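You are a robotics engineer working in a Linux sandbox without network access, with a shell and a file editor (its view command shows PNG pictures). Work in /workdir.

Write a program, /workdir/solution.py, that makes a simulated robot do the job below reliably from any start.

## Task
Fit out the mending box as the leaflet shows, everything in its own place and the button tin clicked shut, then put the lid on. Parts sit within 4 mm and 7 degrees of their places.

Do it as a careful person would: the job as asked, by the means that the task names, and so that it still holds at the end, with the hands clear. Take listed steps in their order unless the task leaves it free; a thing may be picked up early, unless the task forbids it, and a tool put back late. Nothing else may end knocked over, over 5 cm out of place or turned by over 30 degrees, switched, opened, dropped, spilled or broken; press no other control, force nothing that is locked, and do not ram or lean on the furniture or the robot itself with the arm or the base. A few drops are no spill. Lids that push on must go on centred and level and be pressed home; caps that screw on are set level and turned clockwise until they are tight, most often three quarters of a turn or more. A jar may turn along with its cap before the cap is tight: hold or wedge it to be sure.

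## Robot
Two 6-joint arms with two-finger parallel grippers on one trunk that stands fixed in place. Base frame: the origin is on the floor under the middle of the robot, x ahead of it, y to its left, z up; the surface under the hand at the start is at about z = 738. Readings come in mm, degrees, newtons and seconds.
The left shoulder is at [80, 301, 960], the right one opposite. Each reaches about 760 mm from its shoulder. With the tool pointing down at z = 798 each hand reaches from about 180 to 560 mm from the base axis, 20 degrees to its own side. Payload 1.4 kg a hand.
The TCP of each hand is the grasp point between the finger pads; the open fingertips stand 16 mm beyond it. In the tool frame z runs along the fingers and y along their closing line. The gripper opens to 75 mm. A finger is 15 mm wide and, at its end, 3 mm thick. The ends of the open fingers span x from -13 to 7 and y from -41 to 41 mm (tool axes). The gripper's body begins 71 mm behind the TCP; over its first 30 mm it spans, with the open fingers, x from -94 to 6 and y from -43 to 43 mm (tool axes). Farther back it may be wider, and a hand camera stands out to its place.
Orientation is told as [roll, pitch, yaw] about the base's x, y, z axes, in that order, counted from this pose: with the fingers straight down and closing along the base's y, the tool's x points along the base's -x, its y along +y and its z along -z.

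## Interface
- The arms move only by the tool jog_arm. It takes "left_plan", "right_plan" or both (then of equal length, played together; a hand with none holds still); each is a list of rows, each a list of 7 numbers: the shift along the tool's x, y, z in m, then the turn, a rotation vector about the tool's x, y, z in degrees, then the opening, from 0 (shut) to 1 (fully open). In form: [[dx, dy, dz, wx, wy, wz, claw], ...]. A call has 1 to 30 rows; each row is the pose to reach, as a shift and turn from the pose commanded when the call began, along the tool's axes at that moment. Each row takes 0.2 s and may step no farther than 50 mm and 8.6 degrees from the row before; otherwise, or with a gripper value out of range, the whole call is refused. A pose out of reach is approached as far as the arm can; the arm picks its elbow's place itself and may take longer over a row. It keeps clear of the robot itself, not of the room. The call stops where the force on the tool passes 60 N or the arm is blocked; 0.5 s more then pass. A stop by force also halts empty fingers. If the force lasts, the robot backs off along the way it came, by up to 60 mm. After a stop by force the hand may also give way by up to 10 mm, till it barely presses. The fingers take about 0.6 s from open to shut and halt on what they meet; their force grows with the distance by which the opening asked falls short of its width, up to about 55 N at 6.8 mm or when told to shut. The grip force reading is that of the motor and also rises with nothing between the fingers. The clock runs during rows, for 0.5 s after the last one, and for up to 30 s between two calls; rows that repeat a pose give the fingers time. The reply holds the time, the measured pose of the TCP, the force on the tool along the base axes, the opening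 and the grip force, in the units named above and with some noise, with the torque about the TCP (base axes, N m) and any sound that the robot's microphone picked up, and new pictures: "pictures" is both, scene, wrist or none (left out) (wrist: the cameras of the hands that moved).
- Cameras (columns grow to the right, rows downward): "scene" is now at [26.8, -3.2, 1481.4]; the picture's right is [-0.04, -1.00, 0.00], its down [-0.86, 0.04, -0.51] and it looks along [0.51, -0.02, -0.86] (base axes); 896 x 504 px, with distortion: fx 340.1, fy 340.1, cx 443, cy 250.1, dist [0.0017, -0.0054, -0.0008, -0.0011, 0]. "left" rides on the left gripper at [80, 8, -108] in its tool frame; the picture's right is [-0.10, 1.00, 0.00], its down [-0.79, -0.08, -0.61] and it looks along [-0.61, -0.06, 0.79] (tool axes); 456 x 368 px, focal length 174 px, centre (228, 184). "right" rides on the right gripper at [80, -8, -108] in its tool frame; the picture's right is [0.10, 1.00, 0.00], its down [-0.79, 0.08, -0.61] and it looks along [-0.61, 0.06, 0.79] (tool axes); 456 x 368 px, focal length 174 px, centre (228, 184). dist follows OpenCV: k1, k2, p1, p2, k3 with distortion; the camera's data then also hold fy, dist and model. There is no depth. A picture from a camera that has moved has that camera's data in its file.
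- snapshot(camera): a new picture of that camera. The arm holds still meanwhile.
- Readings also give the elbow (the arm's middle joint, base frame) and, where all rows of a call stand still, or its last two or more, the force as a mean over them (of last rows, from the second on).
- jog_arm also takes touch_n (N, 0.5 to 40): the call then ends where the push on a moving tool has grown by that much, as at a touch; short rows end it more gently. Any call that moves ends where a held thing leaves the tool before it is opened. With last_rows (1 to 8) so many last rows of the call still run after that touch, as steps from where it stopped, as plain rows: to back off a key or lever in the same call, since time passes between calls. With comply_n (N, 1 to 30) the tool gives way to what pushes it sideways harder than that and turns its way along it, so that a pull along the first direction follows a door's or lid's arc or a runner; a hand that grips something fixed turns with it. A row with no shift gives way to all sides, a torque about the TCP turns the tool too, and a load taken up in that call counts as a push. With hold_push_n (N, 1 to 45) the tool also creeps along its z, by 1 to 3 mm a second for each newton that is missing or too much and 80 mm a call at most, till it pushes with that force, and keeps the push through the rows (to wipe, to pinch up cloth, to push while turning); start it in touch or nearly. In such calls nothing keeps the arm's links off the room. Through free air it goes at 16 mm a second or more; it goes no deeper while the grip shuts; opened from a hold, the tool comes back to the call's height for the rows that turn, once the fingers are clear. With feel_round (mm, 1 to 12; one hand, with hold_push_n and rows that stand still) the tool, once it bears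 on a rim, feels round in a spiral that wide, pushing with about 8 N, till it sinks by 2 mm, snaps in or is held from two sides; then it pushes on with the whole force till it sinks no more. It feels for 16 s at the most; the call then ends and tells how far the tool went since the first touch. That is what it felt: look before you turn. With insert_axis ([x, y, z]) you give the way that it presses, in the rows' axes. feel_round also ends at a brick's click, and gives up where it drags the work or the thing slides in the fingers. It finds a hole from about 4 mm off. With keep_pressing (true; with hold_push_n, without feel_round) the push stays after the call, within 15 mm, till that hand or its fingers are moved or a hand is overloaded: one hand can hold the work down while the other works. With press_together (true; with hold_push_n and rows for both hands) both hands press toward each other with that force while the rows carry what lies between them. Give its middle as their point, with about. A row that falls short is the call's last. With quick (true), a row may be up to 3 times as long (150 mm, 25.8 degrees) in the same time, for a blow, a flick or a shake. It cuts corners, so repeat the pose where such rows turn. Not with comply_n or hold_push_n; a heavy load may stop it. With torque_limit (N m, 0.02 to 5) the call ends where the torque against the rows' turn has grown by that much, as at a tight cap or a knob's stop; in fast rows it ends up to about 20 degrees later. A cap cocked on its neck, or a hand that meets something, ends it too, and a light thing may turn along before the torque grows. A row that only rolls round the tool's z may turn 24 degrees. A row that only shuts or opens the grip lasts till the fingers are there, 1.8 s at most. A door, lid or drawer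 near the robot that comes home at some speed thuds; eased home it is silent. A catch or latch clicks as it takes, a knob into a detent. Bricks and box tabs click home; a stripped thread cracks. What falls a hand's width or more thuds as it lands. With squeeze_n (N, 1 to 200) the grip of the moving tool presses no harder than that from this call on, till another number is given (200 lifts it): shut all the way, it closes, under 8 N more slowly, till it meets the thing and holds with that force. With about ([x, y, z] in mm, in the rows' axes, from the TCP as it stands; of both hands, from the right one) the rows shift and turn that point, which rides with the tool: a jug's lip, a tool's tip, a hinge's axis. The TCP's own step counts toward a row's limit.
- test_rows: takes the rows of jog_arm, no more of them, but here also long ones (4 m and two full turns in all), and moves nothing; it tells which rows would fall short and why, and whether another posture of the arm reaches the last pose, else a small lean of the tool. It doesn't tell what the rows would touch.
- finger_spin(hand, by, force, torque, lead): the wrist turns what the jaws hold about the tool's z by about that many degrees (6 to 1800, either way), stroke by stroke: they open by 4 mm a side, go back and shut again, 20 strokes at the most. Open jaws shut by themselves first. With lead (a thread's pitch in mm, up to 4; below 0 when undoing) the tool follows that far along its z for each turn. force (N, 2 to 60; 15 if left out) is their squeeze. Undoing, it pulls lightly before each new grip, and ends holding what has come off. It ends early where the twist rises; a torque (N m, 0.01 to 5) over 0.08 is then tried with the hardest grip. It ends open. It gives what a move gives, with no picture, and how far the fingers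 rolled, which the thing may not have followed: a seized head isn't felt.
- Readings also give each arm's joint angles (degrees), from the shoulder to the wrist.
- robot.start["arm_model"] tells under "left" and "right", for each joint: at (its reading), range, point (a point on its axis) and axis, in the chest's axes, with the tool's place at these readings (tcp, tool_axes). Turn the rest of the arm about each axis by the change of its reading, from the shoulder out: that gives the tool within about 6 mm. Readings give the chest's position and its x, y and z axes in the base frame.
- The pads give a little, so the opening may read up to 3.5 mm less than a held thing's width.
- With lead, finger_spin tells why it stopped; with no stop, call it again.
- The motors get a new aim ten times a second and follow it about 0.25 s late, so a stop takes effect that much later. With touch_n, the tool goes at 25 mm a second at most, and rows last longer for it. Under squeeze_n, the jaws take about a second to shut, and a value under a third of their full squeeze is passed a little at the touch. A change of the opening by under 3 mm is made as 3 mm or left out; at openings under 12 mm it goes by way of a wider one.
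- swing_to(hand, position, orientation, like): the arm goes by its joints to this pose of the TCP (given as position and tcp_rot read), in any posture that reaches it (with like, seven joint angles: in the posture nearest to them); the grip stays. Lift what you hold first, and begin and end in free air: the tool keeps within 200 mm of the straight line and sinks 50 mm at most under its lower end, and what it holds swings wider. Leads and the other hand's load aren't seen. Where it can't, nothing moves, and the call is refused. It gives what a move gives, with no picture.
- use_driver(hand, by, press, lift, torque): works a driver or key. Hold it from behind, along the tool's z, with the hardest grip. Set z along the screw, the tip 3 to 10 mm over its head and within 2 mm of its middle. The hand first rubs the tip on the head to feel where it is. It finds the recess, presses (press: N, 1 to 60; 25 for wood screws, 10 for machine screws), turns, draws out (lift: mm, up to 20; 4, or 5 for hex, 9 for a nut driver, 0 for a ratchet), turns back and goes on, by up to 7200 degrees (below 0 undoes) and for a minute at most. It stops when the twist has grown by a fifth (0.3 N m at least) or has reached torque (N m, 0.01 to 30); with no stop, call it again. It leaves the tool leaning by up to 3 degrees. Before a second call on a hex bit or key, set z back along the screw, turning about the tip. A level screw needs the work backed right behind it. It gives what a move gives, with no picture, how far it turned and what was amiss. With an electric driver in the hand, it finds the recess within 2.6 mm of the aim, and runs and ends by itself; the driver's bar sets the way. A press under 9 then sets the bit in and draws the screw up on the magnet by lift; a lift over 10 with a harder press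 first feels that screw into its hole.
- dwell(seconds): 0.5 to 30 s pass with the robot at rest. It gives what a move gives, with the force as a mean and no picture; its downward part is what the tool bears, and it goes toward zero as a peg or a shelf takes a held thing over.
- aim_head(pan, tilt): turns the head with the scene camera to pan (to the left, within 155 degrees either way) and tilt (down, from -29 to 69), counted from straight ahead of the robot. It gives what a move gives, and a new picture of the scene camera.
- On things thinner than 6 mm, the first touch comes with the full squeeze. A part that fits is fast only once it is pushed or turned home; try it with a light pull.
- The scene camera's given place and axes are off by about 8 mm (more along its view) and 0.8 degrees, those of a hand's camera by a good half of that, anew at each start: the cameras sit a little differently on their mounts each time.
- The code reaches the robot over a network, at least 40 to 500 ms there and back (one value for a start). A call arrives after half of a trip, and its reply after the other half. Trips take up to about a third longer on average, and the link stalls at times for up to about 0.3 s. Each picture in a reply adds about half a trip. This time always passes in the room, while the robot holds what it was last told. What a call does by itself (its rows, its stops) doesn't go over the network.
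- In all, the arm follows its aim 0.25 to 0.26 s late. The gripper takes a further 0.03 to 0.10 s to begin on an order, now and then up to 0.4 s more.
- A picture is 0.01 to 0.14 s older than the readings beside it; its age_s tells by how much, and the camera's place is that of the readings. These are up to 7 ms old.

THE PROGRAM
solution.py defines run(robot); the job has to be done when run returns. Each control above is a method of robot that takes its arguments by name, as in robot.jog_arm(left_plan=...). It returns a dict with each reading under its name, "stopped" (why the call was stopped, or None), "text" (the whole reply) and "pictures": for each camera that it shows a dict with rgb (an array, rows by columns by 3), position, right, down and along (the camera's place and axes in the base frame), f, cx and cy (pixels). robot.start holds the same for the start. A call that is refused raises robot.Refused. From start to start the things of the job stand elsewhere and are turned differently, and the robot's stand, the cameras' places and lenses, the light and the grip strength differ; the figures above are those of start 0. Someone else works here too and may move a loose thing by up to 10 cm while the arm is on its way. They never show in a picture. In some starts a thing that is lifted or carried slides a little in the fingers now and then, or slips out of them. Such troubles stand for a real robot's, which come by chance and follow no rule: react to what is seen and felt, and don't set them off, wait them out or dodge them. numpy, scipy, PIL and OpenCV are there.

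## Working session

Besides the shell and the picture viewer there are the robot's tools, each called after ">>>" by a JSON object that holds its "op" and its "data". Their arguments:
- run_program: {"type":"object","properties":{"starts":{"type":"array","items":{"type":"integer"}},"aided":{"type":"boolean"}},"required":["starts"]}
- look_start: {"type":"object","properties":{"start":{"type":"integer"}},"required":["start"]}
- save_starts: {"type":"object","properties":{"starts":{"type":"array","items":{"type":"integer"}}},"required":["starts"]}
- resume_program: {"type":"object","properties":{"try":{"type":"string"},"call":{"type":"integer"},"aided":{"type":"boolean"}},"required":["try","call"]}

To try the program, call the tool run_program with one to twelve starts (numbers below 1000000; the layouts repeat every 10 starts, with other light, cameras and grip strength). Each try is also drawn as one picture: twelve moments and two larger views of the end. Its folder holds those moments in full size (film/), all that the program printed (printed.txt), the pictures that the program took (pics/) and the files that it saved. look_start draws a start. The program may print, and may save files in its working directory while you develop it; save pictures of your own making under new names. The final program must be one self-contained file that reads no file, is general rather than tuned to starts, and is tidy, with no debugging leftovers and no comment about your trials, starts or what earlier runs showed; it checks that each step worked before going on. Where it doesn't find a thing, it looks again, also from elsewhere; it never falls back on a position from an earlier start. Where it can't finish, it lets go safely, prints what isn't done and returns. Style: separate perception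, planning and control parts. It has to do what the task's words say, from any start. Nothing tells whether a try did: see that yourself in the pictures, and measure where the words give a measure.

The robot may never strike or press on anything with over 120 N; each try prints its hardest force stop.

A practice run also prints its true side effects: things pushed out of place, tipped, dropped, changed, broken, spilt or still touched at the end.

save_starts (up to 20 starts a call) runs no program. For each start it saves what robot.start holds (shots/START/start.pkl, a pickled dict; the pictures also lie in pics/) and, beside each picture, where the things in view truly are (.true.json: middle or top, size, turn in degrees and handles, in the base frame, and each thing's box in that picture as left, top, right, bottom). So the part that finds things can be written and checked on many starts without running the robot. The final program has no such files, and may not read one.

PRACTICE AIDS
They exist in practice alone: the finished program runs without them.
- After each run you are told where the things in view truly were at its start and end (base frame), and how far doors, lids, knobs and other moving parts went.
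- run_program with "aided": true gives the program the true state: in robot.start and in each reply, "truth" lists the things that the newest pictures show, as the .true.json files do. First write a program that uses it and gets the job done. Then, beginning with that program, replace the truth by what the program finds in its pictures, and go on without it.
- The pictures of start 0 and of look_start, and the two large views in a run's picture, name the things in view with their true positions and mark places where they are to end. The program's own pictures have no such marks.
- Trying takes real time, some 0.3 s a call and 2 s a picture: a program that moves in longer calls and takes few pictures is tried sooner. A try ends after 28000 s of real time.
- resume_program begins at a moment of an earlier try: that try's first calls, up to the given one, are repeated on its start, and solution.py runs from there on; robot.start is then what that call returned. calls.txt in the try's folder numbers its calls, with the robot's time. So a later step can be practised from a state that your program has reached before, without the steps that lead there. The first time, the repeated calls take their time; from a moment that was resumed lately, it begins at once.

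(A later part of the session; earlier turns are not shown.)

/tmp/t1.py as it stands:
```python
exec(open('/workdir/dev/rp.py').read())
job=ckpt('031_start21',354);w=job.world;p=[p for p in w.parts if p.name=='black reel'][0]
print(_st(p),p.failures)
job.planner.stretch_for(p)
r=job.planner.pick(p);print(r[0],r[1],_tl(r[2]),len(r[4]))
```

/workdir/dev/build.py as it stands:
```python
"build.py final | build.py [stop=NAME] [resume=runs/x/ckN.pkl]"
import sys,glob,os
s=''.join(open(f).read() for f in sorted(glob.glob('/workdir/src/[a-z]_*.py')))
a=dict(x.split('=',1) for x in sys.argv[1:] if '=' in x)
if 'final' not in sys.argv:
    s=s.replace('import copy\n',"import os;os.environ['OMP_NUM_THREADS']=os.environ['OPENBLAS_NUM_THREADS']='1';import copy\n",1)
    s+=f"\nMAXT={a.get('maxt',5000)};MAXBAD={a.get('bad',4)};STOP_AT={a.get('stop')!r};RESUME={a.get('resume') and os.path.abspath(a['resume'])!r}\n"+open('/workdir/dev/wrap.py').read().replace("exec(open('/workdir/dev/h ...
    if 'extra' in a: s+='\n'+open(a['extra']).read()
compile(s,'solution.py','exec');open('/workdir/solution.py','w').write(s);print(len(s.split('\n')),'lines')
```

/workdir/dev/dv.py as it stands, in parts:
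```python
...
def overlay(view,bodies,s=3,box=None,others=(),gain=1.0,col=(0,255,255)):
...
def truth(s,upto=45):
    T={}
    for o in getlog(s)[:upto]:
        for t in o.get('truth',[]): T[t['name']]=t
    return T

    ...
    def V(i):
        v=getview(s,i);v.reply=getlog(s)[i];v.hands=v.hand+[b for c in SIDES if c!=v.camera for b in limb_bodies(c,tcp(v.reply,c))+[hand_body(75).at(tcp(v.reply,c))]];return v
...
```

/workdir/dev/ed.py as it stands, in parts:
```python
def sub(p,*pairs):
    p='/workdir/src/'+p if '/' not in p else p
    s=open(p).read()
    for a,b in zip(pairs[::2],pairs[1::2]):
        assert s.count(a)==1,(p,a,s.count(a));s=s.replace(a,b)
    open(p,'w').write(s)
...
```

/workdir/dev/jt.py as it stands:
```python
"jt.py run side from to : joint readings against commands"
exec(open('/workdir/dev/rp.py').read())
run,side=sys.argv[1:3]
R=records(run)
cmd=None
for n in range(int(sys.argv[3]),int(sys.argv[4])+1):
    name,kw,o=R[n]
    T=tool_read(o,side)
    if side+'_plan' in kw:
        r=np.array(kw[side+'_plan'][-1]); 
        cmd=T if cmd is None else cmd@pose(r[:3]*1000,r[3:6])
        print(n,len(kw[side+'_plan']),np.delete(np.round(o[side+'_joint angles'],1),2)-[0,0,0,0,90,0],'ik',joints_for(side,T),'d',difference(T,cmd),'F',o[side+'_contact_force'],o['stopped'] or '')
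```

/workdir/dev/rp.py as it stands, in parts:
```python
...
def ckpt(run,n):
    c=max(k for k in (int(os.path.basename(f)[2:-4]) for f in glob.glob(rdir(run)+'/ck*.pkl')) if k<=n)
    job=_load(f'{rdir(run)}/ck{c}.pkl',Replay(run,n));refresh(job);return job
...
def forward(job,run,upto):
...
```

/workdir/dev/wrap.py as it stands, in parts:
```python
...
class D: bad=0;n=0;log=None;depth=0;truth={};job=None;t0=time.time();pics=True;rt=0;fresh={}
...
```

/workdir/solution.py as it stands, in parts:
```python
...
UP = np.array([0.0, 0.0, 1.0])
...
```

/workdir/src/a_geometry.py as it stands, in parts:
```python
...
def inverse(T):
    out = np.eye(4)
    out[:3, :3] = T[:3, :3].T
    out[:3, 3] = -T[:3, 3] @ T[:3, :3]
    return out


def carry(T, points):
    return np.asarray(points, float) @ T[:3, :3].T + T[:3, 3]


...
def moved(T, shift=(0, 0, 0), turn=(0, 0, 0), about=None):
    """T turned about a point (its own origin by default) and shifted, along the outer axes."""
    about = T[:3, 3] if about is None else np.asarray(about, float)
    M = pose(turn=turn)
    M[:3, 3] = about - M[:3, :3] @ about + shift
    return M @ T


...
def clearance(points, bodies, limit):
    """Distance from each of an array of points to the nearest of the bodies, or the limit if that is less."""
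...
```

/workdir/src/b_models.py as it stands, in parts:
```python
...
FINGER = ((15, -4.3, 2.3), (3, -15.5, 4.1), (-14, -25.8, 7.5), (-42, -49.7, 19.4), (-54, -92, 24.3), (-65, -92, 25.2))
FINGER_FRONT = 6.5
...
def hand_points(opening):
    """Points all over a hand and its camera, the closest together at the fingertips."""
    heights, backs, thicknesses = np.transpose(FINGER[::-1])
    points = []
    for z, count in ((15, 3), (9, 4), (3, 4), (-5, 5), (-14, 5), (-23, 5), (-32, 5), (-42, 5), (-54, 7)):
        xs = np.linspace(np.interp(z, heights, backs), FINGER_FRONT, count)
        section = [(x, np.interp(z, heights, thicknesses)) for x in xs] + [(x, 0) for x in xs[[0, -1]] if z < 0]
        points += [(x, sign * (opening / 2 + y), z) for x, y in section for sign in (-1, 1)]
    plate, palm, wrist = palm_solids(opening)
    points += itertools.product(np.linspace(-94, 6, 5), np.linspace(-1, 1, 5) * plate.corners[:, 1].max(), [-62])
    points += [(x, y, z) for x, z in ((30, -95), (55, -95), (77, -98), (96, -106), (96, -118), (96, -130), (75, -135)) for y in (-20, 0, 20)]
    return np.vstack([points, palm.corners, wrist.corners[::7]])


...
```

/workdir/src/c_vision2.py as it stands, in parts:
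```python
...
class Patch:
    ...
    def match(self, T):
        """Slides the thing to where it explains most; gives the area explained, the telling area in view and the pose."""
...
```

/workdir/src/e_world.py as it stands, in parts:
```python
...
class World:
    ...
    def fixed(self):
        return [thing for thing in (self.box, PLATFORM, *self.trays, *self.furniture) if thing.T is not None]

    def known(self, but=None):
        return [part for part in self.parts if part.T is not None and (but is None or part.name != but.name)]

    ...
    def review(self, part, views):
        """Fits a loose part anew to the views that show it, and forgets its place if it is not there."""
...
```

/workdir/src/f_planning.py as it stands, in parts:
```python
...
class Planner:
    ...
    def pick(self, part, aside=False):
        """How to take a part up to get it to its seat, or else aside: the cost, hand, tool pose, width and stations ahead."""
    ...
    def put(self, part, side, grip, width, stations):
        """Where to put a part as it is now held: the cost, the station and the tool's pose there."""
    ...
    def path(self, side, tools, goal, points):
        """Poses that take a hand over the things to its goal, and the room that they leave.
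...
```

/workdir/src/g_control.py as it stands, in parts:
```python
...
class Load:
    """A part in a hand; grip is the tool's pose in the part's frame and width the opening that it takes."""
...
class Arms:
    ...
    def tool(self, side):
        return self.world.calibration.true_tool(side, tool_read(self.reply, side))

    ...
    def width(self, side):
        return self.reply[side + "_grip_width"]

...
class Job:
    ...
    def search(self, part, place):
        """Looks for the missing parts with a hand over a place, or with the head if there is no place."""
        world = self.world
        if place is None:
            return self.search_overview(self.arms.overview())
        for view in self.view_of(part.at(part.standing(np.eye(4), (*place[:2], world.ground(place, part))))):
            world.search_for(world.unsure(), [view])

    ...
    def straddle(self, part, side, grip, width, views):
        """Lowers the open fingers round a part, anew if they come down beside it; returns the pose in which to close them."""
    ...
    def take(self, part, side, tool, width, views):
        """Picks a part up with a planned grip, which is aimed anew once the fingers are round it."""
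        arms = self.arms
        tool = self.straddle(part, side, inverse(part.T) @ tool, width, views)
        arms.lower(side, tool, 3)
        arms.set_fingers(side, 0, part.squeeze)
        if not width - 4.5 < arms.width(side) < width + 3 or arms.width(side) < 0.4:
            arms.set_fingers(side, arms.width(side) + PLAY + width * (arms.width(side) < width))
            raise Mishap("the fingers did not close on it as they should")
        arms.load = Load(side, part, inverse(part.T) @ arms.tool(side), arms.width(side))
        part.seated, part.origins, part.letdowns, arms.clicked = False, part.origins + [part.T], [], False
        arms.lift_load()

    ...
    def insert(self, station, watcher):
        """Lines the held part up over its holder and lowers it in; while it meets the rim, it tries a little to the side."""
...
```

View /workdir/v/m.png

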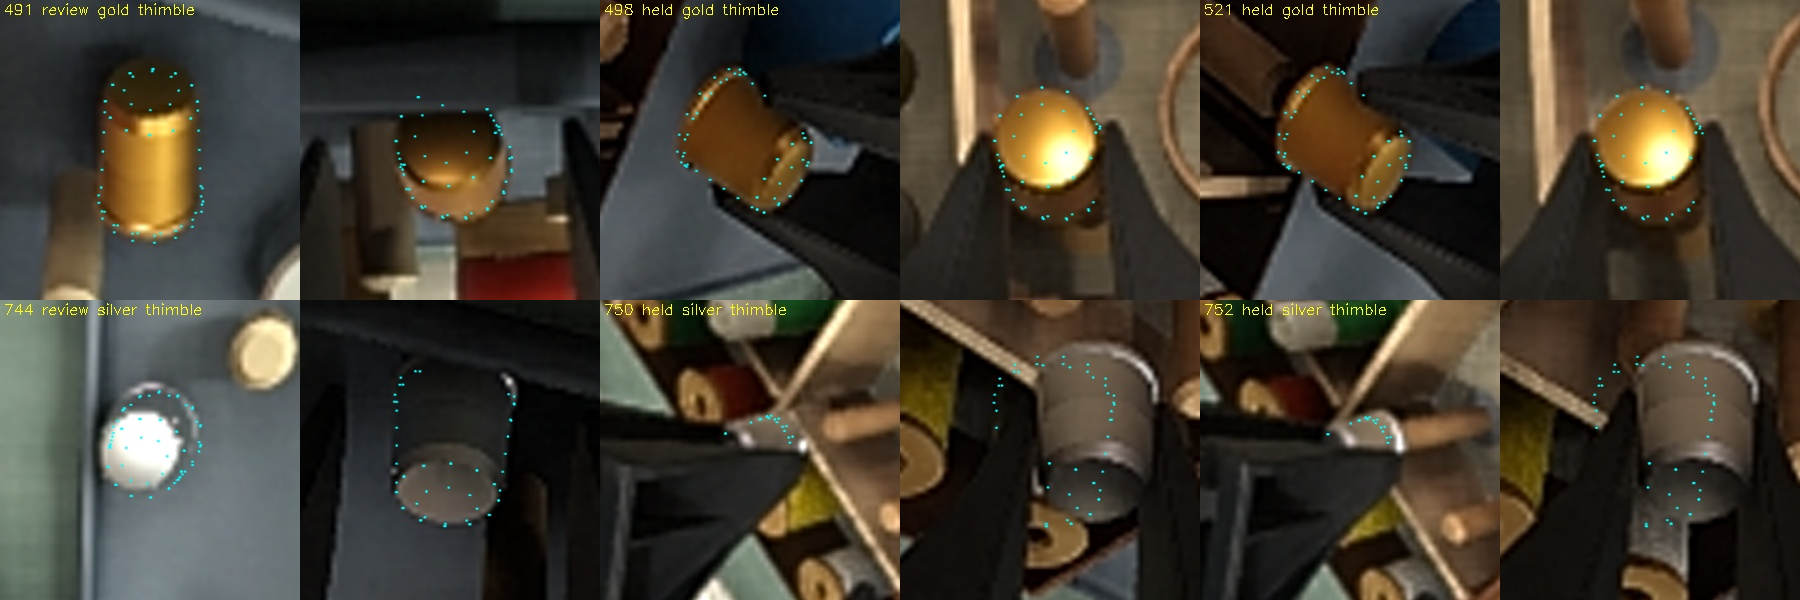

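```bash
cd /workdir && cat > /tmp/t7.py <<'EOF'
exec(open('/workdir/dev/rp.py').read())
run='031_start25';D.log=open(os.devnull,'w')
job=ckpt(run,477);w=job.world;V=forward(job,run,500)
for k in ('gold thimble','mending box'): print(D.truth[k])
forward(job,run,505);T=job.arms.tool('left');print(T,w.table)
P=carry(T,hand_points(19))
for b in w.fixed()+w.known():
    d=clearance(P,[b],60)
    if d.min()<40: print(b.name,d.min().round(1),hand_points(19)[d.argmin()],b.centre)
ims=[overlay(v,[w.box]+v.hands[:1],1.9) for v in V[500]]
cv2.imwrite('/workdir/v/m.png',np.hstack(ims)[...,::-1])
EOF
python /tmp/t7.py
```

```text
[{'name': 'gold thimble', 'centre': [501.0, -11.0, 821.0], 'size': [20.0, 19.0, 23.0], 'yaw': 135.0, 'tilt': 2, 'foot_top_z': [810.0, 833.0]}]
[{'name': 'mending box', 'centre': [481.0, -123.0, 773.0], 'size': [298.0, 195.0, 60.0], 'yaw': -102.0, 'tilt': 0, 'foot_top_z': [743.0, 803.0]}]
[[ -0.1  -1.   -0.1 510.1]
 [ -0.7   0.2  -0.7   2.1]
 [  0.7   0.   -0.7 813.5]
 [  0.    0.    0.    1. ]] 741.4618287409004
box 5.1 [-15.5 -13.6   3. ] [ 488.3 -121.2  770.6]
notions tray 34.3 [-94.  44. -62.] [522.4 194.7 759.4]
long divider 7.2 [-20.3 -15.2  -5. ] [ 509.2 -125.6  773.2]
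white reel 30.1 [  6.5 -20.8 -23. ] [566.2 -17.8 779.7]
green needle case 21.0 [ -94.   44. -100.] [476.7 170.1 780.7]
button tin 21.3 [ -94.  -44. -100.] [554.7 153.9 772.3]
```

View /workdir/v/m.png

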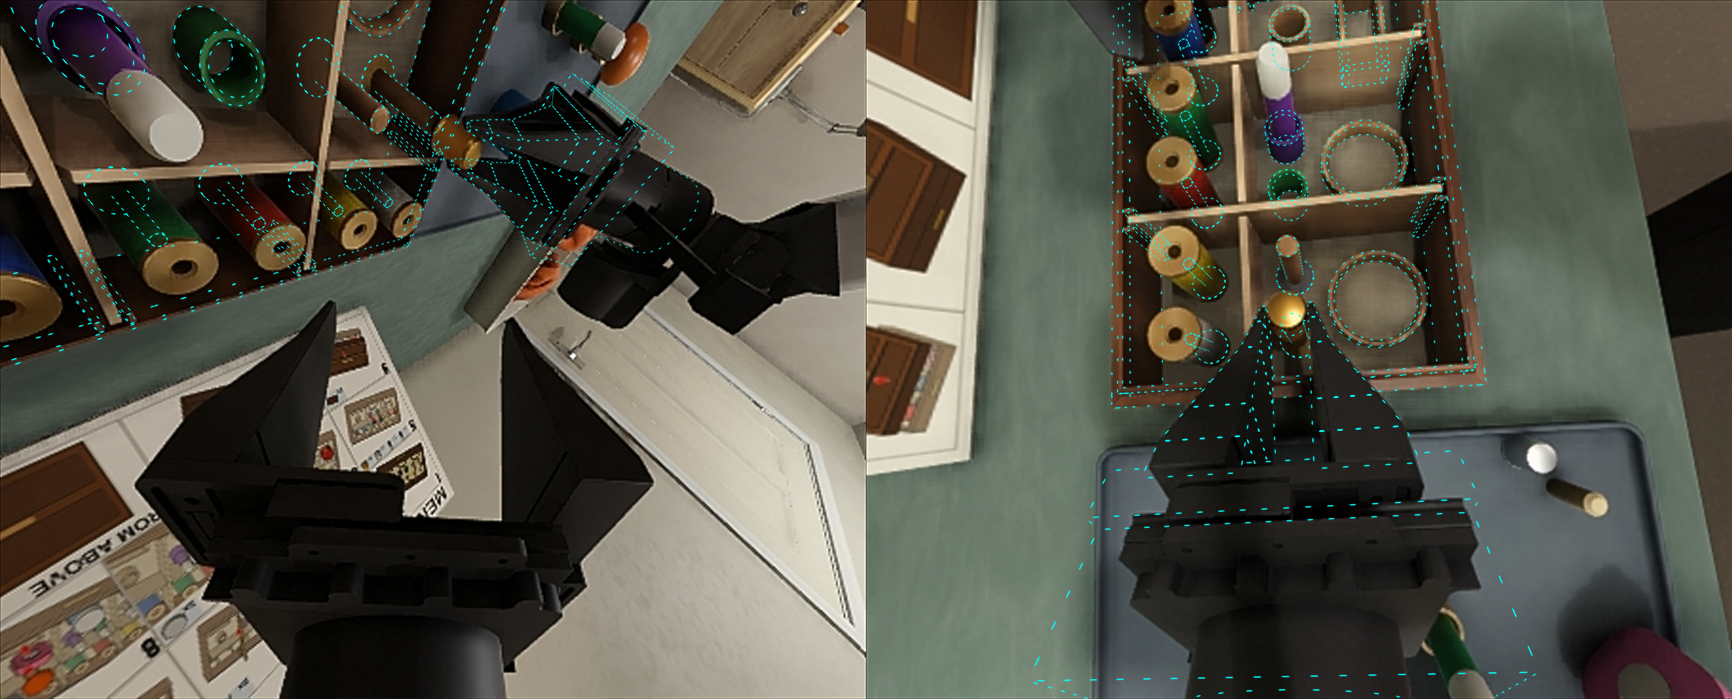

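```bash
cd /workdir && cat > /tmp/t8.py <<'EOF'
exec(open('/workdir/dev/rp.py').read())
import re,multiprocessing as mp
D.log=open(os.devnull,'w')
def pts(op,hull):
    h,b,t=np.transpose(FINGER[::-1]);z=np.arange(-54,15.1,1.)
    back=np.interp(z,(-54,15),(-92,-4.3)) if hull else np.interp(z,h,b);th=np.interp(z,(-54,15),(24.3,2.3)) if hull else np.interp(z,h,t)
    return np.vstack([np.c_[back+(6.5-back)*f,s*(op/2+th*k),z] for s in(-1,1) for k,f in((0,0),(.5,0),(1,0),(1,.25),(1,.5),(1,.75),(1,1))])
def one(d):
    run=os.path.basename(d);out=[];put=None
    for l in open(d+'/log.txt'):
        if m:=re.search(r'pick (.*) cost \S+ (left|right)',l): name,side=m.groups()
        if m:=re.search(r'put cost (\S+) .*? tilt (\d+) onward',l): put=(float(m[1]),int(m[2]))
        if (m:=re.match(r' *(\d+) .* sink (\w+) \[(.*?)\]',l)) and put:
            n=int(m[1]);p,put=put,None
            if p[1]<25: continue
            job=ckpt(run,n-1);forward(job,run,n);w=job.world;T=job.arms.tool(side);op=job.arms.width(side)
            B=[w.box]+[q for q in w.known() if q.seated]
            c=[clearance(carry(T,pts(op,h)),B,30) for h in (0,1)]
            if c[1].min()<3: out.append(f'{run} {n} {name} {p} xz {T[2,0]:.2f} {m[2]} short {m[3].split()[-1]} model {c[0].min():.1f} hull {c[1].min():.1f} at {pts(op,1)[c[1].argmin()].round()} rise {min(h for h in range(30) if clearance(carry(T,pts(op,1))+UP*h,B,30).min()>0)}')
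    return out
with mp.Pool(2) as P:
    for o in P.imap(one,sorted(glob.glob('/workdir/runs/03[01]_*'))): [print(x,flush=True) for x in o]
EOF
time python /tmp/t8.py
```

```text
030_start12 345 white reel (7.9, 60) xz -0.87 True short -0.6 model 2.0 hull 1.3 at [ 6. 19. -3.] rise 0
030_start15 258 red reel (4.4, 38) xz -0.61 True short 0.3 model 3.9 hull 3.0 at [ 6. 20. -2.] rise 0
030_start15 450 black reel (8.4, 64) xz -0.92 False short 9. model -0.1 hull -0.5 at [ 6. 21. -6.] rise 1
030_start15 684 black reel (7.4, 64) xz -0.90 True short 1.1 model 1.9 hull 1.6 at [ 6. 23. -9.] rise 0
030_start18 797 tape measure (5.5, 45) xz -0.71 True short -1. model 2.8 hull 1.1 at [  6.  36. -16.] rise 0
030_start19 599 gold thimble (5.4, 59) xz -0.87 True short 0.3 model 3.1 hull 2.3 at [  6. -19.  -8.] rise 0
030_start21 280 green reel (4.4, 38) xz -0.62 True short -1.2 model 4.5 hull 3.0 at [  6. -19.   0.] rise 0
030_start21 350 yellow reel (4.0, 30) xz -0.50 True short -1. model 4.5 hull 2.8 at [  6. -19.   2.] rise 0
030_start21 456 black reel (6.9, 67) xz -0.93 True short 0.7 model 2.8 hull 2.4 at [  6. -16.   8.] rise 0
031_start14 541 gold thimble (6.4, 60) xz -0.88 True short 1.2 model 2.5 hull 1.8 at [ 6. 18. -4.] rise 0
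031_start16 248 short divider 1 (29.9, 60) xz -0.87 True short -0.8 model 2.3 hull 2.3 at [  6. -18. -31.] rise 0
031_start21 207 red reel (4.2, 45) xz -0.71 True short -0.1 model 3.3 hull 2.7 at [ 6. 21. -6.] rise 0
031_start21 279 blue reel (5.0, 38) xz -0.61 True short -0. model 2.9 hull 1.3 at [ 6. 21. -4.] rise 0
031_start25 246 red reel (4.5, 45) xz -0.71 True short 0.2 model 3.8 hull 2.9 at [ 6. 20. -2.] rise 0
031_start25 517 gold thimble (8.1, 45) xz 0.74 False short 12.1 model 2.2 hull -0.3 at [-25. -16.  -1.] rise 1
031_start25 899 gold thimble (3.7, 60) xz -0.88 True short 0.7 model 2.2 hull 2.7 at [-7.  9. 13.] rise 0
031_start32 615 silver thimble (7.3, 45) xz 0.71 True short 1.9 model 2.3 hull -2.3 at [-56. -23. -26.] rise 8
real	1m5.244s
user	2m6.780s
sys	0m1.455s
```

```bash
cd /workdir && cat > /tmp/e7.py <<'EOF'
import sys;sys.path.insert(0,'/workdir/dev')
from ed import *
sub('b_models.py','''    for z, count in ((15, 3), (9, 4), (3, 4), (-5, 5), (-14, 5), (-23, 5), (-32, 5), (-42, 5), (-54, 7)):
        xs = np.linspace(np.interp(z, heights, backs), FINGER_FRONT, count)
        section = [(x, np.interp(z, heights, thicknesses)) for x in xs] + [(x, 0) for x in xs[[0, -1]] if z < 0]
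''','''    for z in [*range(15, -43, -3), -54]:
        count = {15: 3, 9: 4, 3: 4, -6: 5, -15: 5, -24: 5, -33: 5, -42: 5, -54: 7}.get(z, 2)
        xs = np.linspace(np.interp(z, heights, backs), FINGER_FRONT, count)
        section = [(x, np.interp(z, heights, thicknesses)) for x in xs] + [(x, 0) for x in xs[[0, -1]] if count > 4]
''')
sub('g_control.py','''        arms = self.arms
        tool = self.straddle(part, side, inverse(part.T) @ tool, width, views)
''','''        arms, planned = self.arms, inverse(part.T) @ tool
        tool = self.straddle(part, side, planned, width, views)
''','''        arms.load = Load(side, part, inverse(part.T) @ arms.tool(side), arms.width(side))
''','''        grip = inverse(part.T) @ arms.tool(side)
        centred = moved(grip, grip[:3, 1] * ((planned - grip)[:3, 3] @ grip[:3, 1]))
        arms.load = Load(side, part, centred, arms.width(side))
''')
EOF
python /tmp/e7.py; python dev/jt.py 031_start25 right 735 746; python /tmp/t1.py | tail -1; cat > /tmp/t9.py <<'EOF'
exec(open('/workdir/dev/rp.py').read())
job=ckpt('031_start25',477);w=job.world;p=[p for p in w.parts if p.name=='gold thimble'][0]
V=forward(job,'031_start25',481);w.review(p,V[479]+V[481])
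r=job.planner.pick(p)
job.planner.put(p,r[1],inverse(p.T)@r[2],r[3],r[4])
EOF
python /tmp/t9.py
```

```text
735 1 [ 49.5  62.8  45.1  61.9 -10.  -42.2] ik [ 49.5  62.8  45.1  61.8 -10.  -42.2] d [0. 0. 0. 0. 0. 0.] F [-0.4, -0.6, 1.0] 
736 1 [ 49.5  63.9  46.   60.4 -10.  -42.6] ik [ 49.5  64.   45.9  60.5 -10.1 -42.6] d [-0.4 -0.3 -2.  -0.4  0.5  0.2] F [-2.1, -2.3, 0.9] 
737 1 [ 49.3  64.1  46.9  59.4 -10.  -42.7] ik [ 49.3  64.2  46.7  59.5 -10.  -42.7] d [ 0.5 -0.7 -2.6 -0.4  0.3  0.1] F [-2.7, -2.1, -0.4] 
738 1 [ 49.3  64.3  47.5  58.6 -10.  -42.7] ik [ 49.3  64.3  47.6  58.5 -10.  -42.8] d [ 0.2 -0.5 -1.7 -0.2  0.3  0.2] F [1.9, 2.7, 0.3] 
739 1 [ 49.3  64.6  48.2  57.7 -10.  -42.7] ik [ 49.3  64.6  48.1  57.7 -10.  -42.7] d [ 0.1 -1.1 -1.9 -0.3  0.4  0.1] F [0.8, 1.1, -0.5] 
740 1 [ 49.3  64.9  48.7  56.8 -10.  -42.7] ik [ 49.3  64.9  48.6  56.9 -10.  -42.8] d [ 0.  -1.1 -1.7 -0.3  0.4  0.3] F [0.0, 0.3, 0.4] 
741 1 [ 49.3  65.3  49.1  56.1 -10.  -42.8] ik [ 49.3  65.3  49.   56.1 -10.  -42.8] d [-0.1 -0.9 -1.8 -0.3  0.4  0.2] F [0.7, -0.1, -0.3] 
742 1 [ 49.3  65.6  49.6  55.2 -10.  -42.8] ik [ 49.3  65.6  49.6  55.2 -10.  -42.7] d [ 0.2 -1.2 -1.8 -0.3  0.3  0.2] F [0.0, -0.2, 0.1] 
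743 1 [ 49.4  66.   50.1  54.3 -10.  -42.7] ik [ 49.4  66.   50.   54.4 -10.  -42.8] d [-0.2 -0.9 -2.1 -0.3  0.3  0.3] F [0.8, 0.8, 0.4] 
744 1 [ 49.3  66.1  50.   54.4 -10.  -42.8] ik [ 49.3  66.2  49.8  54.5 -10.  -42.8] d [ 0.2 -1.2 -2.5 -0.3  0.4  0.2] F [-0.1, -0.7, 0.5] 
745 1 [ 49.3  66.5  48.7  55.  -10.  -42.8] ik [ 49.3  66.6  48.6  55.1 -10.  -42.7] d [ 0.1 -1.1 -2.2 -0.3  0.3  0.3] F [-1.5, -0.4, -0.1] 
746 1 [ 49.5  66.6  48.9  56.1 -10.8 -42.4] ik [ 49.5  66.5  49.1  56.  -10.8 -42.4] d [-7.1 -2.7 -3.7 -0.7  1.7  0.3] F [-4.8, -2.5, 0.0] 
27.75082631787278 left [788. 375. 794.] tilt 69 36
 481     0s  review gold thimble True [393.8 267.5 757.7] tilt 94 cert 0.45 terr [ 6.8  3.5 -0.3] [0.5s]
 481     0s  pick gold thimble cost 17.8 left [388. 267. 768.] tilt 34 width 19.28485563320132 stations 71 [4.6s]
 481     0s  put cost 13.1 [ 320. -136.  761.] tilt 34 onward 11.6 tilt 94 [0.0s]
```

```bash
cd /workdir && cp -r src /tmp/src_bak10 && python dev/build.py bad=7 maxt=7000 && ls STOP 2>/dev/null
```

```text
2878 lines
```

>>> {"op": "run_program", "data": {"starts": [26,31,35,28,33,30,34,37,38,39], "aided": true}}

```text
start 26: the program ran to its end; ended at 1669 s after 798 calls; force stops 0; side effects: none; picture: runs/032_start26/film.png
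truly, at the start (base frame, mm): mending box middle [448.0, 4.0, 775.0], turned 172.0 degrees; long divider middle [404.0, -254.0, 774.0], turned -12.0 degrees; short divider middle [369.0, -188.0, 774.0], turned -12.0 degrees; short divider middle [457.0, -237.0, 774.0], turned -12.0 degrees; mending box lid middle [379.0, -371.0, 785.0], turned -12.0 degrees; white thread reel middle [500.0, 180.0, 778.0], turned -102.0 degrees; yellow thread reel middle [455.0, 207.0, 778.0], turned 4.0 degrees; red thread reel middle [797.0, 226.0, 772.0], turned 163.0 degrees; green thread reel middle [527.0, 305.0, 778.0], turned -102.0 degrees; blue thread reel middle [578.0, 211.0, 778.0], turned -136.0 degrees; black thread reel middle [726.0, 417.0, 772.0], turned -145.0 degrees; gold thimble middle [403.0, 361.0, 764.0], turned 176.0 degrees; silver thimble middle [395.0, 414.0, 776.0], turned -64.0 degrees; green needle case middle [443.0, 257.0, 783.0], turned -102.0 degrees; purple needle case middle [469.0, 382.0, 783.0], turned -102.0 degrees; pin cushion middle [540.0, 367.0, 779.0], turned -102.0 degrees
truly, at the end (base frame, mm): mending box middle [449.0, 4.0, 775.0], turned 172.0 degrees; long divider middle [446.0, -15.0, 777.0], turned -8.0 degrees; short divider middle [491.0, -2.0, 777.0], turned -98.0 degrees; short divider middle [406.0, 9.0, 777.0], turned -98.0 degrees; mending box lid middle [449.0, 3.0, 822.0], turned -8.0 degrees; white thread reel middle [547.0, -61.0, 782.0], turned -146.0 degrees; yellow thread reel middle [507.0, -55.0, 782.0], turned 42.0 degrees; red thread reel middle [462.0, -49.0, 782.0], turned -168.0 degrees; green thread reel middle [422.0, -44.0, 782.0], turned 176.0 degrees; blue thread reel middle [377.0, -37.0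, 782.0], turned -144.0 degrees; black thread reel middle [337.0, -32.0, 782.0], turned 162.0 degrees; gold thimble middle [553.0, -7.0, 795.0], turned -169.0 degrees; silver thimble middle [516.0, -2.0, 795.0], turned -102.0 degrees; green needle case middle [468.0, 4.0, 787.0], turned 175.0 degrees; purple needle case middle [430.0, 9.0, 787.0], turned 160.0 degrees; pin cushion middle [541.0, 42.0, 783.0], turned 130.0 degrees

start 31: the program ran to its end; ended at 1995 s after 1004 calls; force stops 0; side effects: none; picture: runs/032_start31/film.png
truly, at the start (base frame, mm): mending box middle [530.0, 41.0, 764.0], turned -98.0 degrees; long divider middle [496.0, -216.0, 761.0], turned -7.0 degrees; short divider middle [459.0, -159.0, 761.0], turned -7.0 degrees; short divider middle [541.0, -195.0, 761.0], turned -7.0 degrees; mending box lid middle [483.0, -317.0, 773.0], turned -7.0 degrees; white thread reel middle [586.0, 244.0, 767.0], turned -43.0 degrees; yellow thread reel middle [511.0, 259.0, 767.0], turned -13.0 degrees; red thread reel middle [652.0, 427.0, 767.0], turned -59.0 degrees; green thread reel middle [569.0, 389.0, 767.0], turned -97.0 degrees; blue thread reel middle [628.0, 247.0, 767.0], turned -97.0 degrees; black thread reel middle [807.0, 378.0, 761.0], turned 119.0 degrees; gold thimble middle [372.0, 260.0, 752.0], turned -169.0 degrees; silver thimble middle [453.0, 442.0, 749.0], turned -131.0 degrees; green needle case middle [508.0, 320.0, 772.0], turned -81.0 degrees; purple needle case middle [501.0, 464.0, 772.0], turned -97.0 degrees; pin cushion middle [577.0, 455.0, 768.0], turned -97.0 degrees
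truly, at the end (base frame, mm): mending box middle [531.0, 41.0, 764.0], turned -98.0 degrees; long divider middle [551.0, 38.0, 766.0], turned 82.0 degrees; short divider middle [524.0, -4.0, 766.0], turned -9.0 degrees; short divider middle [538.0, 85.0, 766.0], turned -8.0 degrees; mending box lid middle [531.0, 41.0, 813.0], turned 82.0 degrees; white thread reel middle [599.0, 143.0, 771.0], turned -38.0 degrees; yellow thread reel middle [593.0, 101.0, 771.0], turned -103.0 degrees; red thread reel middle [587.0, 54.0, 771.0], turned -96.0 degrees; green thread reel middle [580.0, 12.0, 771.0], turned -97.0 degrees; blue thread reel middle [573.0, -36.0, 771.0], turned -105.0 degrees; black thread reel middle [567.0, -77.0, 771.0], turned 37.0 degrees; gold thimble middle [544.0, 149.0, 785.0], turned -95.0 degrees; silver thimble middle [537.0, 111.0, 785.0], turned 160.0 degrees; green needle case middle [530.0, 60.0, 776.0], turned -111.0 degrees; purple needle case middle [525.0, 22.0, 776.0], turned -127.0 degrees; pin cushion middle [493.0, 137.0, 772.0], turned -150.0 degrees

start 35: the program ran to its end; ended at 2912 s after 1205 calls; force stops 0; side effects: none; picture: runs/032_start35/film.png
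truly, at the start (base frame, mm): mending box middle [478.0, -118.0, 773.0], turned -102.0 degrees; long divider middle [380.0, -354.0, 771.0], turned -14.0 degrees; short divider middle [351.0, -292.0, 771.0], turned -14.0 degrees; short divider middle [427.0, -338.0, 771.0], turned -14.0 degrees; mending box lid middle [355.0, -458.0, 783.0], turned -14.0 degrees; white thread reel middle [532.0, 83.0, 776.0], turned -102.0 degrees; yellow thread reel middle [456.0, 127.0, 776.0], turned 60.0 degrees; red thread reel middle [604.0, 205.0, 776.0], turned 143.0 degrees; green thread reel middle [560.0, 218.0, 776.0], turned -102.0 degrees; blue thread reel middle [632.0, 49.0, 776.0], turned 6.0 degrees; black thread reel middle [801.0, 194.0, 770.0], turned 161.0 degrees; gold thimble middle [387.0, 263.0, 758.0], turned 93.0 degrees; silver thimble middle [392.0, 90.0, 761.0], turned -119.0 degrees; green needle case middle [469.0, 167.0, 782.0], turned -102.0 degrees; purple needle case middle [494.0, 333.0, 782.0], turned -163.0 degrees; pin cushion middle [574.0, 286.0, 777.0], turned -102.0 degrees
truly, at the end (base frame, mm): mending box middle [403.0, -3.0, 773.0], turned -110.0 degrees; long divider middle [422.0, -10.0, 775.0], turned 70.0 degrees; short divider middle [419.0, 41.0, 775.0], turned -20.0 degrees; short divider middle [386.0, -46.0, 775.0], turned -20.0 degrees; mending box lid middle [355.0, -467.0, 784.0], turned -13.0 degrees; white thread reel middle [493.0, 85.0, 780.0], turned -99.0 degrees; yellow thread reel middle [478.0, 45.0, 780.0], turned 55.0 degrees; red thread reel middle [461.0, -1.0, 780.0], turned 131.0 degrees; green thread reel middle [446.0, -42.0, 780.0], turned -145.0 degrees; blue thread reel middle [429.0, -88.0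, 780.0], turned 99.0 degrees; black thread reel middle [414.0, -129.0, 780.0], turned 84.0 degrees; gold thimble middle [439.0, 105.0, 795.0], turned -131.0 degrees; silver thimble middle [425.0, 66.0, 795.0], turned 123.0 degrees; green needle case middle [407.0, 17.0, 786.0], turned -146.0 degrees; purple needle case middle [393.0, -21.0, 786.0], turned -144.0 degrees; pin cushion middle [385.0, 103.0, 781.0], turned -159.0 degrees
stopped

start 28: the program ran to its end; ended at 1897 s after 887 calls; force stops 0; side effects: none; picture: runs/032_start28/film.png
truly, at the start (base frame, mm): mending box middle [425.0, 60.0, 774.0], turned -100.0 degrees; long divider middle [354.0, -180.0, 772.0], turned -14.0 degrees; short divider middle [325.0, -114.0, 772.0], turned -14.0 degrees; short divider middle [403.0, -163.0, 772.0], turned -14.0 degrees; mending box lid middle [324.0, -295.0, 783.0], turned -14.0 degrees; white thread reel middle [490.0, 243.0, 776.0], turned -102.0 degrees; yellow thread reel middle [377.0, 264.0, 776.0], turned 78.0 degrees; red thread reel middle [776.0, 454.0, 771.0], turned -166.0 degrees; green thread reel middle [517.0, 368.0, 776.0], turned -102.0 degrees; blue thread reel middle [652.0, 258.0, 771.0], turned 54.0 degrees; black thread reel middle [721.0, 349.0, 771.0], turned 147.0 degrees; gold thimble middle [435.0, 273.0, 762.0], turned -115.0 degrees; silver thimble middle [414.0, 522.0, 757.0], turned -176.0 degrees; green needle case middle [406.0, 321.0, 782.0], turned -176.0 degrees; purple needle case middle [459.0, 445.0, 782.0], turned -102.0 degrees; pin cushion middle [530.0, 430.0, 778.0], turned -102.0 degrees
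truly, at the end (base frame, mm): mending box middle [425.0, 60.0, 774.0], turned -100.0 degrees; long divider middle [444.0, 56.0, 775.0], turned 80.0 degrees; short divider middle [418.0, 18.0, 775.0], turned -10.0 degrees; short divider middle [432.0, 102.0, 775.0], turned -10.0 degrees; mending box lid middle [426.0, 60.0, 821.0], turned 80.0 degrees; white thread reel middle [493.0, 155.0, 780.0], turned -104.0 degrees; yellow thread reel middle [486.0, 115.0, 780.0], turned -179.0 degrees; red thread reel middle [478.0, 70.0, 780.0], turned 72.0 degrees; green thread reel middle [472.0, 31.0, 780.0], turned 53.0 degrees; blue thread reel middle [464.0, -14.0, 780.0], turned -45.0 degrees; black thread reel middle [457.0, -53.0, 780.0], turned 84.0 degrees; gold thimble middle [441.0, 162.0, 794.0], turned -170.0 degrees; silver thimble middle [433.0, 125.0, 794.0], turned 107.0 degrees; green needle case middle [425.0, 79.0, 785.0], turned 174.0 degrees; purple needle case middle [420.0, 42.0, 785.0], turned -149.0 degrees; pin cushion middle [391.0, 153.0, 781.0], turned -164.0 degrees

start 33: the program ran to its end; ended at 1904 s after 927 calls; force stops 0; side effects: none; picture: runs/032_start33/film.png
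truly, at the start (base frame, mm): mending box middle [407.0, 14.0, 772.0], turned -109.0 degrees; long divider middle [347.0, -236.0, 770.0], turned -16.0 degrees; short divider middle [319.0, -171.0, 770.0], turned -16.0 degrees; short divider middle [398.0, -222.0, 770.0], turned -16.0 degrees; mending box lid middle [315.0, -347.0, 781.0], turned -16.0 degrees; white thread reel middle [489.0, 215.0, 775.0], turned -105.0 degrees; yellow thread reel middle [439.0, 221.0, 775.0], turned -150.0 degrees; red thread reel middle [688.0, 293.0, 769.0], turned 36.0 degrees; green thread reel middle [524.0, 346.0, 775.0], turned -105.0 degrees; blue thread reel middle [591.0, 238.0, 775.0], turned 166.0 degrees; black thread reel middle [788.0, 337.0, 769.0], turned 4.0 degrees; gold thimble middle [383.0, 238.0, 758.0], turned 165.0 degrees; silver thimble middle [428.0, 469.0, 760.0], turned 7.0 degrees; green needle case middle [427.0, 325.0, 781.0], turned 15.0 degrees; purple needle case middle [490.0, 456.0, 781.0], turned -76.0 degrees; pin cushion middle [541.0, 411.0, 776.0], turned -105.0 degrees
truly, at the end (base frame, mm): mending box middle [407.0, 14.0, 772.0], turned -109.0 degrees; long divider middle [426.0, 8.0, 774.0], turned 71.0 degrees; short divider middle [422.0, 57.0, 774.0], turned -19.0 degrees; short divider middle [392.0, -28.0, 774.0], turned -19.0 degrees; mending box lid middle [408.0, 14.0, 822.0], turned 71.0 degrees; white thread reel middle [495.0, 102.0, 779.0], turned -148.0 degrees; yellow thread reel middle [481.0, 62.0, 779.0], turned -71.0 degrees; red thread reel middle [466.0, 16.0, 779.0], turned 98.0 degrees; green thread reel middle [451.0, -24.0, 779.0], turned 146.0 degrees; blue thread reel middle [435.0, -70.0, 779.0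], turned 78.0 degrees; black thread reel middle [420.0, -109.0, 779.0], turned 32.0 degrees; gold thimble middle [441.0, 121.0, 794.0], turned 88.0 degrees; silver thimble middle [428.0, 83.0, 794.0], turned -43.0 degrees; green needle case middle [411.0, 35.0, 785.0], turned 101.0 degrees; purple needle case middle [398.0, -4.0, 785.0], turned -77.0 degrees; pin cushion middle [389.0, 118.0, 781.0], turned 176.0 degrees

start 30: the program ran to its end; ended at 2005 s after 876 calls; force stops 0; side effects: none; picture: runs/032_start30/film.png
truly, at the start (base frame, mm): mending box middle [511.0, 52.0, 765.0], turned -90.0 degrees; long divider middle [469.0, -212.0, 764.0], turned -4.0 degrees; short divider middle [430.0, -156.0, 764.0], turned -4.0 degrees; short divider middle [514.0, -189.0, 764.0], turned -4.0 degrees; mending box lid middle [461.0, -322.0, 775.0], turned -4.0 degrees; white thread reel middle [428.0, 313.0, 755.0], turned -167.0 degrees; yellow thread reel middle [411.0, 277.0, 768.0], turned -174.0 degrees; red thread reel middle [572.0, 525.0, 762.0], turned -126.0 degrees; green thread reel middle [527.0, 378.0, 768.0], turned -91.0 degrees; blue thread reel middle [608.0, 298.0, 768.0], turned -126.0 degrees; black thread reel middle [734.0, 431.0, 762.0], turned 2.0 degrees; gold thimble middle [357.0, 294.0, 752.0], turned -99.0 degrees; silver thimble middle [415.0, 541.0, 746.0], turned -65.0 degrees; green needle case middle [464.0, 287.0, 773.0], turned 120.0 degrees; purple needle case middle [429.0, 492.0, 755.0], turned -175.0 degrees; pin cushion middle [527.0, 442.0, 769.0], turned -91.0 degrees
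truly, at the end (base frame, mm): mending box middle [515.0, 49.0, 765.0], turned -89.0 degrees; long divider middle [534.0, 49.0, 767.0], turned 91.0 degrees; short divider middle [516.0, 5.0, 767.0], turned 1.0 degrees; short divider middle [515.0, 92.0, 767.0], turned 1.0 degrees; mending box lid middle [515.0, 49.0, 813.0], turned 91.0 degrees; white thread reel middle [565.0, 156.0, 772.0], turned 159.0 degrees; yellow thread reel middle [565.0, 115.0, 772.0], turned -19.0 degrees; red thread reel middle [566.0, 69.0, 772.0], turned 79.0 degrees; green thread reel middle [566.0, 29.0, 772.0], turned -97.0 degrees; blue thread reel middle [567.0, -17.0, 772.0], turned -155.0 degrees; black thread reel middle [568.0, -57.0, 772.0], turned -50.0 degrees; gold thimble middle [510.0, 153.0, 786.0], turned -1.0 degrees; silver thimble middle [512.0, 116.0, 786.0], turned -32.0 degrees; green needle case middle [512.0, 67.0, 777.0], turned 52.0 degrees; purple needle case middle [512.0, 29.0, 777.0], turned 64.0 degrees; pin cushion middle [464.0, 134.0, 773.0], turned -179.0 degrees

start 34: the program ran to its end; ended at 1685 s after 451 calls; force stops 0; side effects: none; picture: runs/032_start34/film.png
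truly, at the start (base frame, mm): mending box middle [389.0, 184.0, 779.0], turned -80.0 degrees; long divider middle [406.0, -73.0, 776.0], turned 11.0 degrees; short divider middle [348.0, -22.0, 776.0], turned 13.0 degrees; short divider middle [419.0, -39.0, 776.0], turned 11.0 degrees; mending box lid middle [425.0, -197.0, 795.0], turned 11.0 degrees; white thread reel middle [364.0, 389.0, 782.0], turned -80.0 degrees; yellow thread reel middle [254.0, 384.0, 782.0], turned 66.0 degrees; red thread reel middle [387.0, 684.0, 776.0], turned 64.0 degrees; green thread reel middle [339.0, 527.0, 782.0], turned -80.0 degrees; blue thread reel middle [500.0, 467.0, 776.0], turned -9.0 degrees; black thread reel middle [485.0, 691.0, 776.0], turned 16.0 degrees; gold thimble middle [188.0, 346.0, 764.0], turned -77.0 degrees; silver thimble middle [150.0, 527.0, 767.0], turned 135.0 degrees; green needle case middle [278.0, 466.0, 788.0], turned -125.0 degrees; purple needle case middle [248.0, 582.0, 788.0], turned -80.0 degrees; pin cushion middle [326.0, 596.0, 783.0], turned -80.0 degrees
truly, at the end (base frame, mm): mending box middle [389.0, 184.0, 779.0], turned -80.0 degrees; long divider middle [406.0, -73.0, 776.0], turned 11.0 degrees; short divider middle [348.0, -22.0, 776.0], turned 13.0 degrees; short divider middle [419.0, -39.0, 776.0], turned 11.0 degrees; mending box lid middle [425.0, -197.0, 795.0], turned 11.0 degrees; white thread reel middle [364.0, 389.0, 782.0], turned -80.0 degrees; yellow thread reel middle [254.0, 384.0, 782.0], turned 66.0 degrees; red thread reel middle [387.0, 684.0, 776.0], turned 64.0 degrees; green thread reel middle [339.0, 527.0, 782.0], turned -80.0 degrees; blue thread reel middle [500.0, 467.0, 776.0],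 turned -9.0 degrees; black thread reel middle [485.0, 691.0, 776.0], turned 16.0 degrees; gold thimble middle [188.0, 346.0, 764.0], turned -77.0 degrees; green needle case middle [278.0, 466.0, 788.0], turned -125.0 degrees; purple needle case middle [248.0, 582.0, 788.0], turned -80.0 degrees; pin cushion middle [326.0, 596.0, 783.0], turned -80.0 degrees; button tin middle [351.0, 458.0, 779.0], turned -80.0 degrees
stopped

start 37: the program ran to its end; ended at 1946 s after 765 calls; force stops 0; side effects: none; picture: runs/032_start37/film.png
truly, at the start (base frame, mm): mending box middle [518.0, 61.0, 772.0], turned -104.0 degrees; long divider middle [405.0, -203.0, 770.0], turned -14.0 degrees; short divider middle [372.0, -136.0, 770.0], turned -14.0 degrees; short divider middle [459.0, -187.0, 770.0], turned -14.0 degrees; mending box lid middle [376.0, -320.0, 781.0], turned -14.0 degrees; white thread reel middle [550.0, 248.0, 775.0], turned -103.0 degrees; yellow thread reel middle [419.0, 261.0, 775.0], turned -87.0 degrees; red thread reel middle [799.0, 323.0, 769.0], turned -134.0 degrees; green thread reel middle [578.0, 371.0, 775.0], turned -103.0 degrees; blue thread reel middle [692.0, 248.0, 769.0], turned 177.0 degrees; black thread reel middle [618.0, 379.0, 762.0], turned -112.0 degrees; gold thimble middle [346.0, 192.0, 753.0], turned 156.0 degrees; silver thimble middle [488.0, 447.0, 758.0], turned -114.0 degrees; green needle case middle [461.0, 324.0, 780.0], turned 27.0 degrees; purple needle case middle [534.0, 330.0, 780.0], turned 1.0 degrees; pin cushion middle [592.0, 433.0, 776.0], turned -103.0 degrees
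truly, at the end (base frame, mm): mending box middle [518.0, 61.0, 772.0], turned -104.0 degrees; long divider middle [537.0, 56.0, 774.0], turned 76.0 degrees; short divider middle [529.0, 102.0, 774.0], turned -14.0 degrees; short divider middle [508.0, 19.0, 774.0], turned -14.0 degrees; mending box lid middle [376.0, -320.0, 781.0], turned -14.0 degrees; white thread reel middle [593.0, 151.0, 778.0], turned -154.0 degrees; yellow thread reel middle [583.0, 112.0, 778.0], turned -101.0 degrees; red thread reel middle [572.0, 68.0, 778.0], turned 138.0 degrees; green thread reel middle [563.0, 30.0, 778.0], turned -139.0 degrees; blue thread reel middle [552.0, -15.0, 778.0], turned -173.0 degrees; black thread reel middle [543.0, -53.0, 778.0], turned 122.0 degrees; gold thimble middle [346.0, 192.0, 753.0], turned 156.0 degrees; silver thimble middle [532.0, 126.0, 792.0], turned -96.0 degrees; green needle case middle [520.0, 79.0, 784.0], turned 27.0 degrees; purple needle case middle [512.0, 42.0, 784.0], turned -27.0 degrees; pin cushion middle [636.0, 368.0, 776.0], turned -101.0 degrees
stopped

start 38: the program ran to its end; ended at 2457 s after 1049 calls; force stops 0; side effects: none; picture: runs/032_start38/film.png
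truly, at the start (base frame, mm): mending box middle [425.0, 60.0, 774.0], turned -100.0 degrees; long divider middle [354.0, -180.0, 772.0], turned -14.0 degrees; short divider middle [325.0, -114.0, 772.0], turned -14.0 degrees; short divider middle [403.0, -163.0, 772.0], turned -14.0 degrees; mending box lid middle [324.0, -295.0, 783.0], turned -14.0 degrees; white thread reel middle [490.0, 243.0, 776.0], turned -102.0 degrees; yellow thread reel middle [377.0, 264.0, 776.0], turned 78.0 degrees; red thread reel middle [776.0, 454.0, 771.0], turned -166.0 degrees; green thread reel middle [517.0, 368.0, 776.0], turned -102.0 degrees; blue thread reel middle [652.0, 258.0, 771.0], turned 54.0 degrees; black thread reel middle [721.0, 349.0, 771.0], turned 147.0 degrees; gold thimble middle [435.0, 273.0, 762.0], turned -115.0 degrees; silver thimble middle [381.0, 526.0, 754.0], turned -29.0 degrees; green needle case middle [406.0, 321.0, 782.0], turned -176.0 degrees; purple needle case middle [459.0, 445.0, 782.0], turned -102.0 degrees; pin cushion middle [530.0, 430.0, 778.0], turned -102.0 degrees
truly, at the end (base frame, mm): mending box middle [429.0, 58.0, 774.0], turned -101.0 degrees; long divider middle [448.0, 55.0, 775.0], turned 79.0 degrees; short divider middle [421.0, 16.0, 775.0], turned -11.0 degrees; short divider middle [437.0, 100.0, 775.0], turned -11.0 degrees; mending box lid middle [429.0, 59.0, 821.0], turned 79.0 degrees; white thread reel middle [497.0, 153.0, 780.0], turned -113.0 degrees; yellow thread reel middle [491.0, 114.0, 780.0], turned 164.0 degrees; red thread reel middle [482.0, 68.0, 780.0], turned 71.0 degrees; green thread reel middle [474.0, 29.0, 780.0], turned 53.0 degrees; blue thread reel middle [466.0, -16.0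, 780.0], turned -36.0 degrees; black thread reel middle [459.0, -55.0, 780.0], turned 83.0 degrees; gold thimble middle [445.0, 162.0, 794.0], turned -155.0 degrees; silver thimble middle [437.0, 124.0, 794.0], turned -116.0 degrees; green needle case middle [430.0, 77.0, 785.0], turned 91.0 degrees; purple needle case middle [423.0, 40.0, 785.0], turned -157.0 degrees; pin cushion middle [396.0, 151.0, 781.0], turned 127.0 degrees

start 39: the program ran to its end; ended at 1073 s after 414 calls; force stops 0; side effects: none; picture: runs/032_start39/film.png
truly, at the start (base frame, mm): mending box middle [539.0, 122.0, 770.0], turned 11.0 degrees; long divider middle [570.0, -145.0, 768.0], turned 11.0 degrees; short divider middle [512.0, -100.0, 768.0], turned 11.0 degrees; short divider middle [612.0, -109.0, 768.0], turned 11.0 degrees; mending box lid middle [591.0, -252.0, 780.0], turned 11.0 degrees; white thread reel middle [452.0, 326.0, 773.0], turned -157.0 degrees; yellow thread reel middle [372.0, 382.0, 773.0], turned -37.0 degrees; red thread reel middle [720.0, 567.0, 767.0], turned 147.0 degrees; green thread reel middle [530.0, 451.0, 773.0], turned -93.0 degrees; blue thread reel middle [577.0, 318.0, 773.0], turned -59.0 degrees; black thread reel middle [538.0, 590.0, 767.0], turned 102.0 degrees; gold thimble middle [339.0, 303.0, 755.0], turned 93.0 degrees; silver thimble middle [399.0, 561.0, 757.0], turned 114.0 degrees; green needle case middle [429.0, 370.0, 779.0], turned 169.0 degrees; purple needle case middle [475.0, 522.0, 779.0], turned 121.0 degrees; pin cushion middle [534.0, 522.0, 775.0], turned -93.0 degrees
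truly, at the end (base frame, mm): mending box middle [336.0, 685.0, 769.0], turned -178.0 degrees; long divider middle [336.0, 664.0, 771.0], turned -178.0 degrees; short divider middle [445.0, 125.0, 762.0], turned -46.0 degrees; short divider middle [384.0, 687.0, 771.0], turned -88.0 degrees; mending box lid middle [591.0, -252.0, 780.0], turned 11.0 degrees; white thread reel middle [452.0, 326.0, 773.0], turned -157.0 degrees; yellow thread reel middle [372.0, 382.0, 773.0], turned -37.0 degrees; red thread reel middle [720.0, 567.0, 767.0], turned 147.0 degrees; green thread reel middle [530.0, 451.0, 773.0], turned -93.0 degrees; blue thread reel middle [577.0, 318.0, 773.0], turned -59.0 degrees; gold thimble middle [339.0, 304.0, 755.0], turned 93.0 degrees; green needle case middle [429.0, 370.0, 779.0], turned 169.0 degrees; button tin middle [526.0, 380.0, 770.0], turned -93.0 degrees; tape measure middle [383.0, 303.0, 772.0], turned 1.0 degrees; notions tray middle [486.0, 422.0, 758.0], turned -93.0 degrees; divider tray middle [583.0, -213.0, 748.0], turned -79.0 degrees
stopped
```

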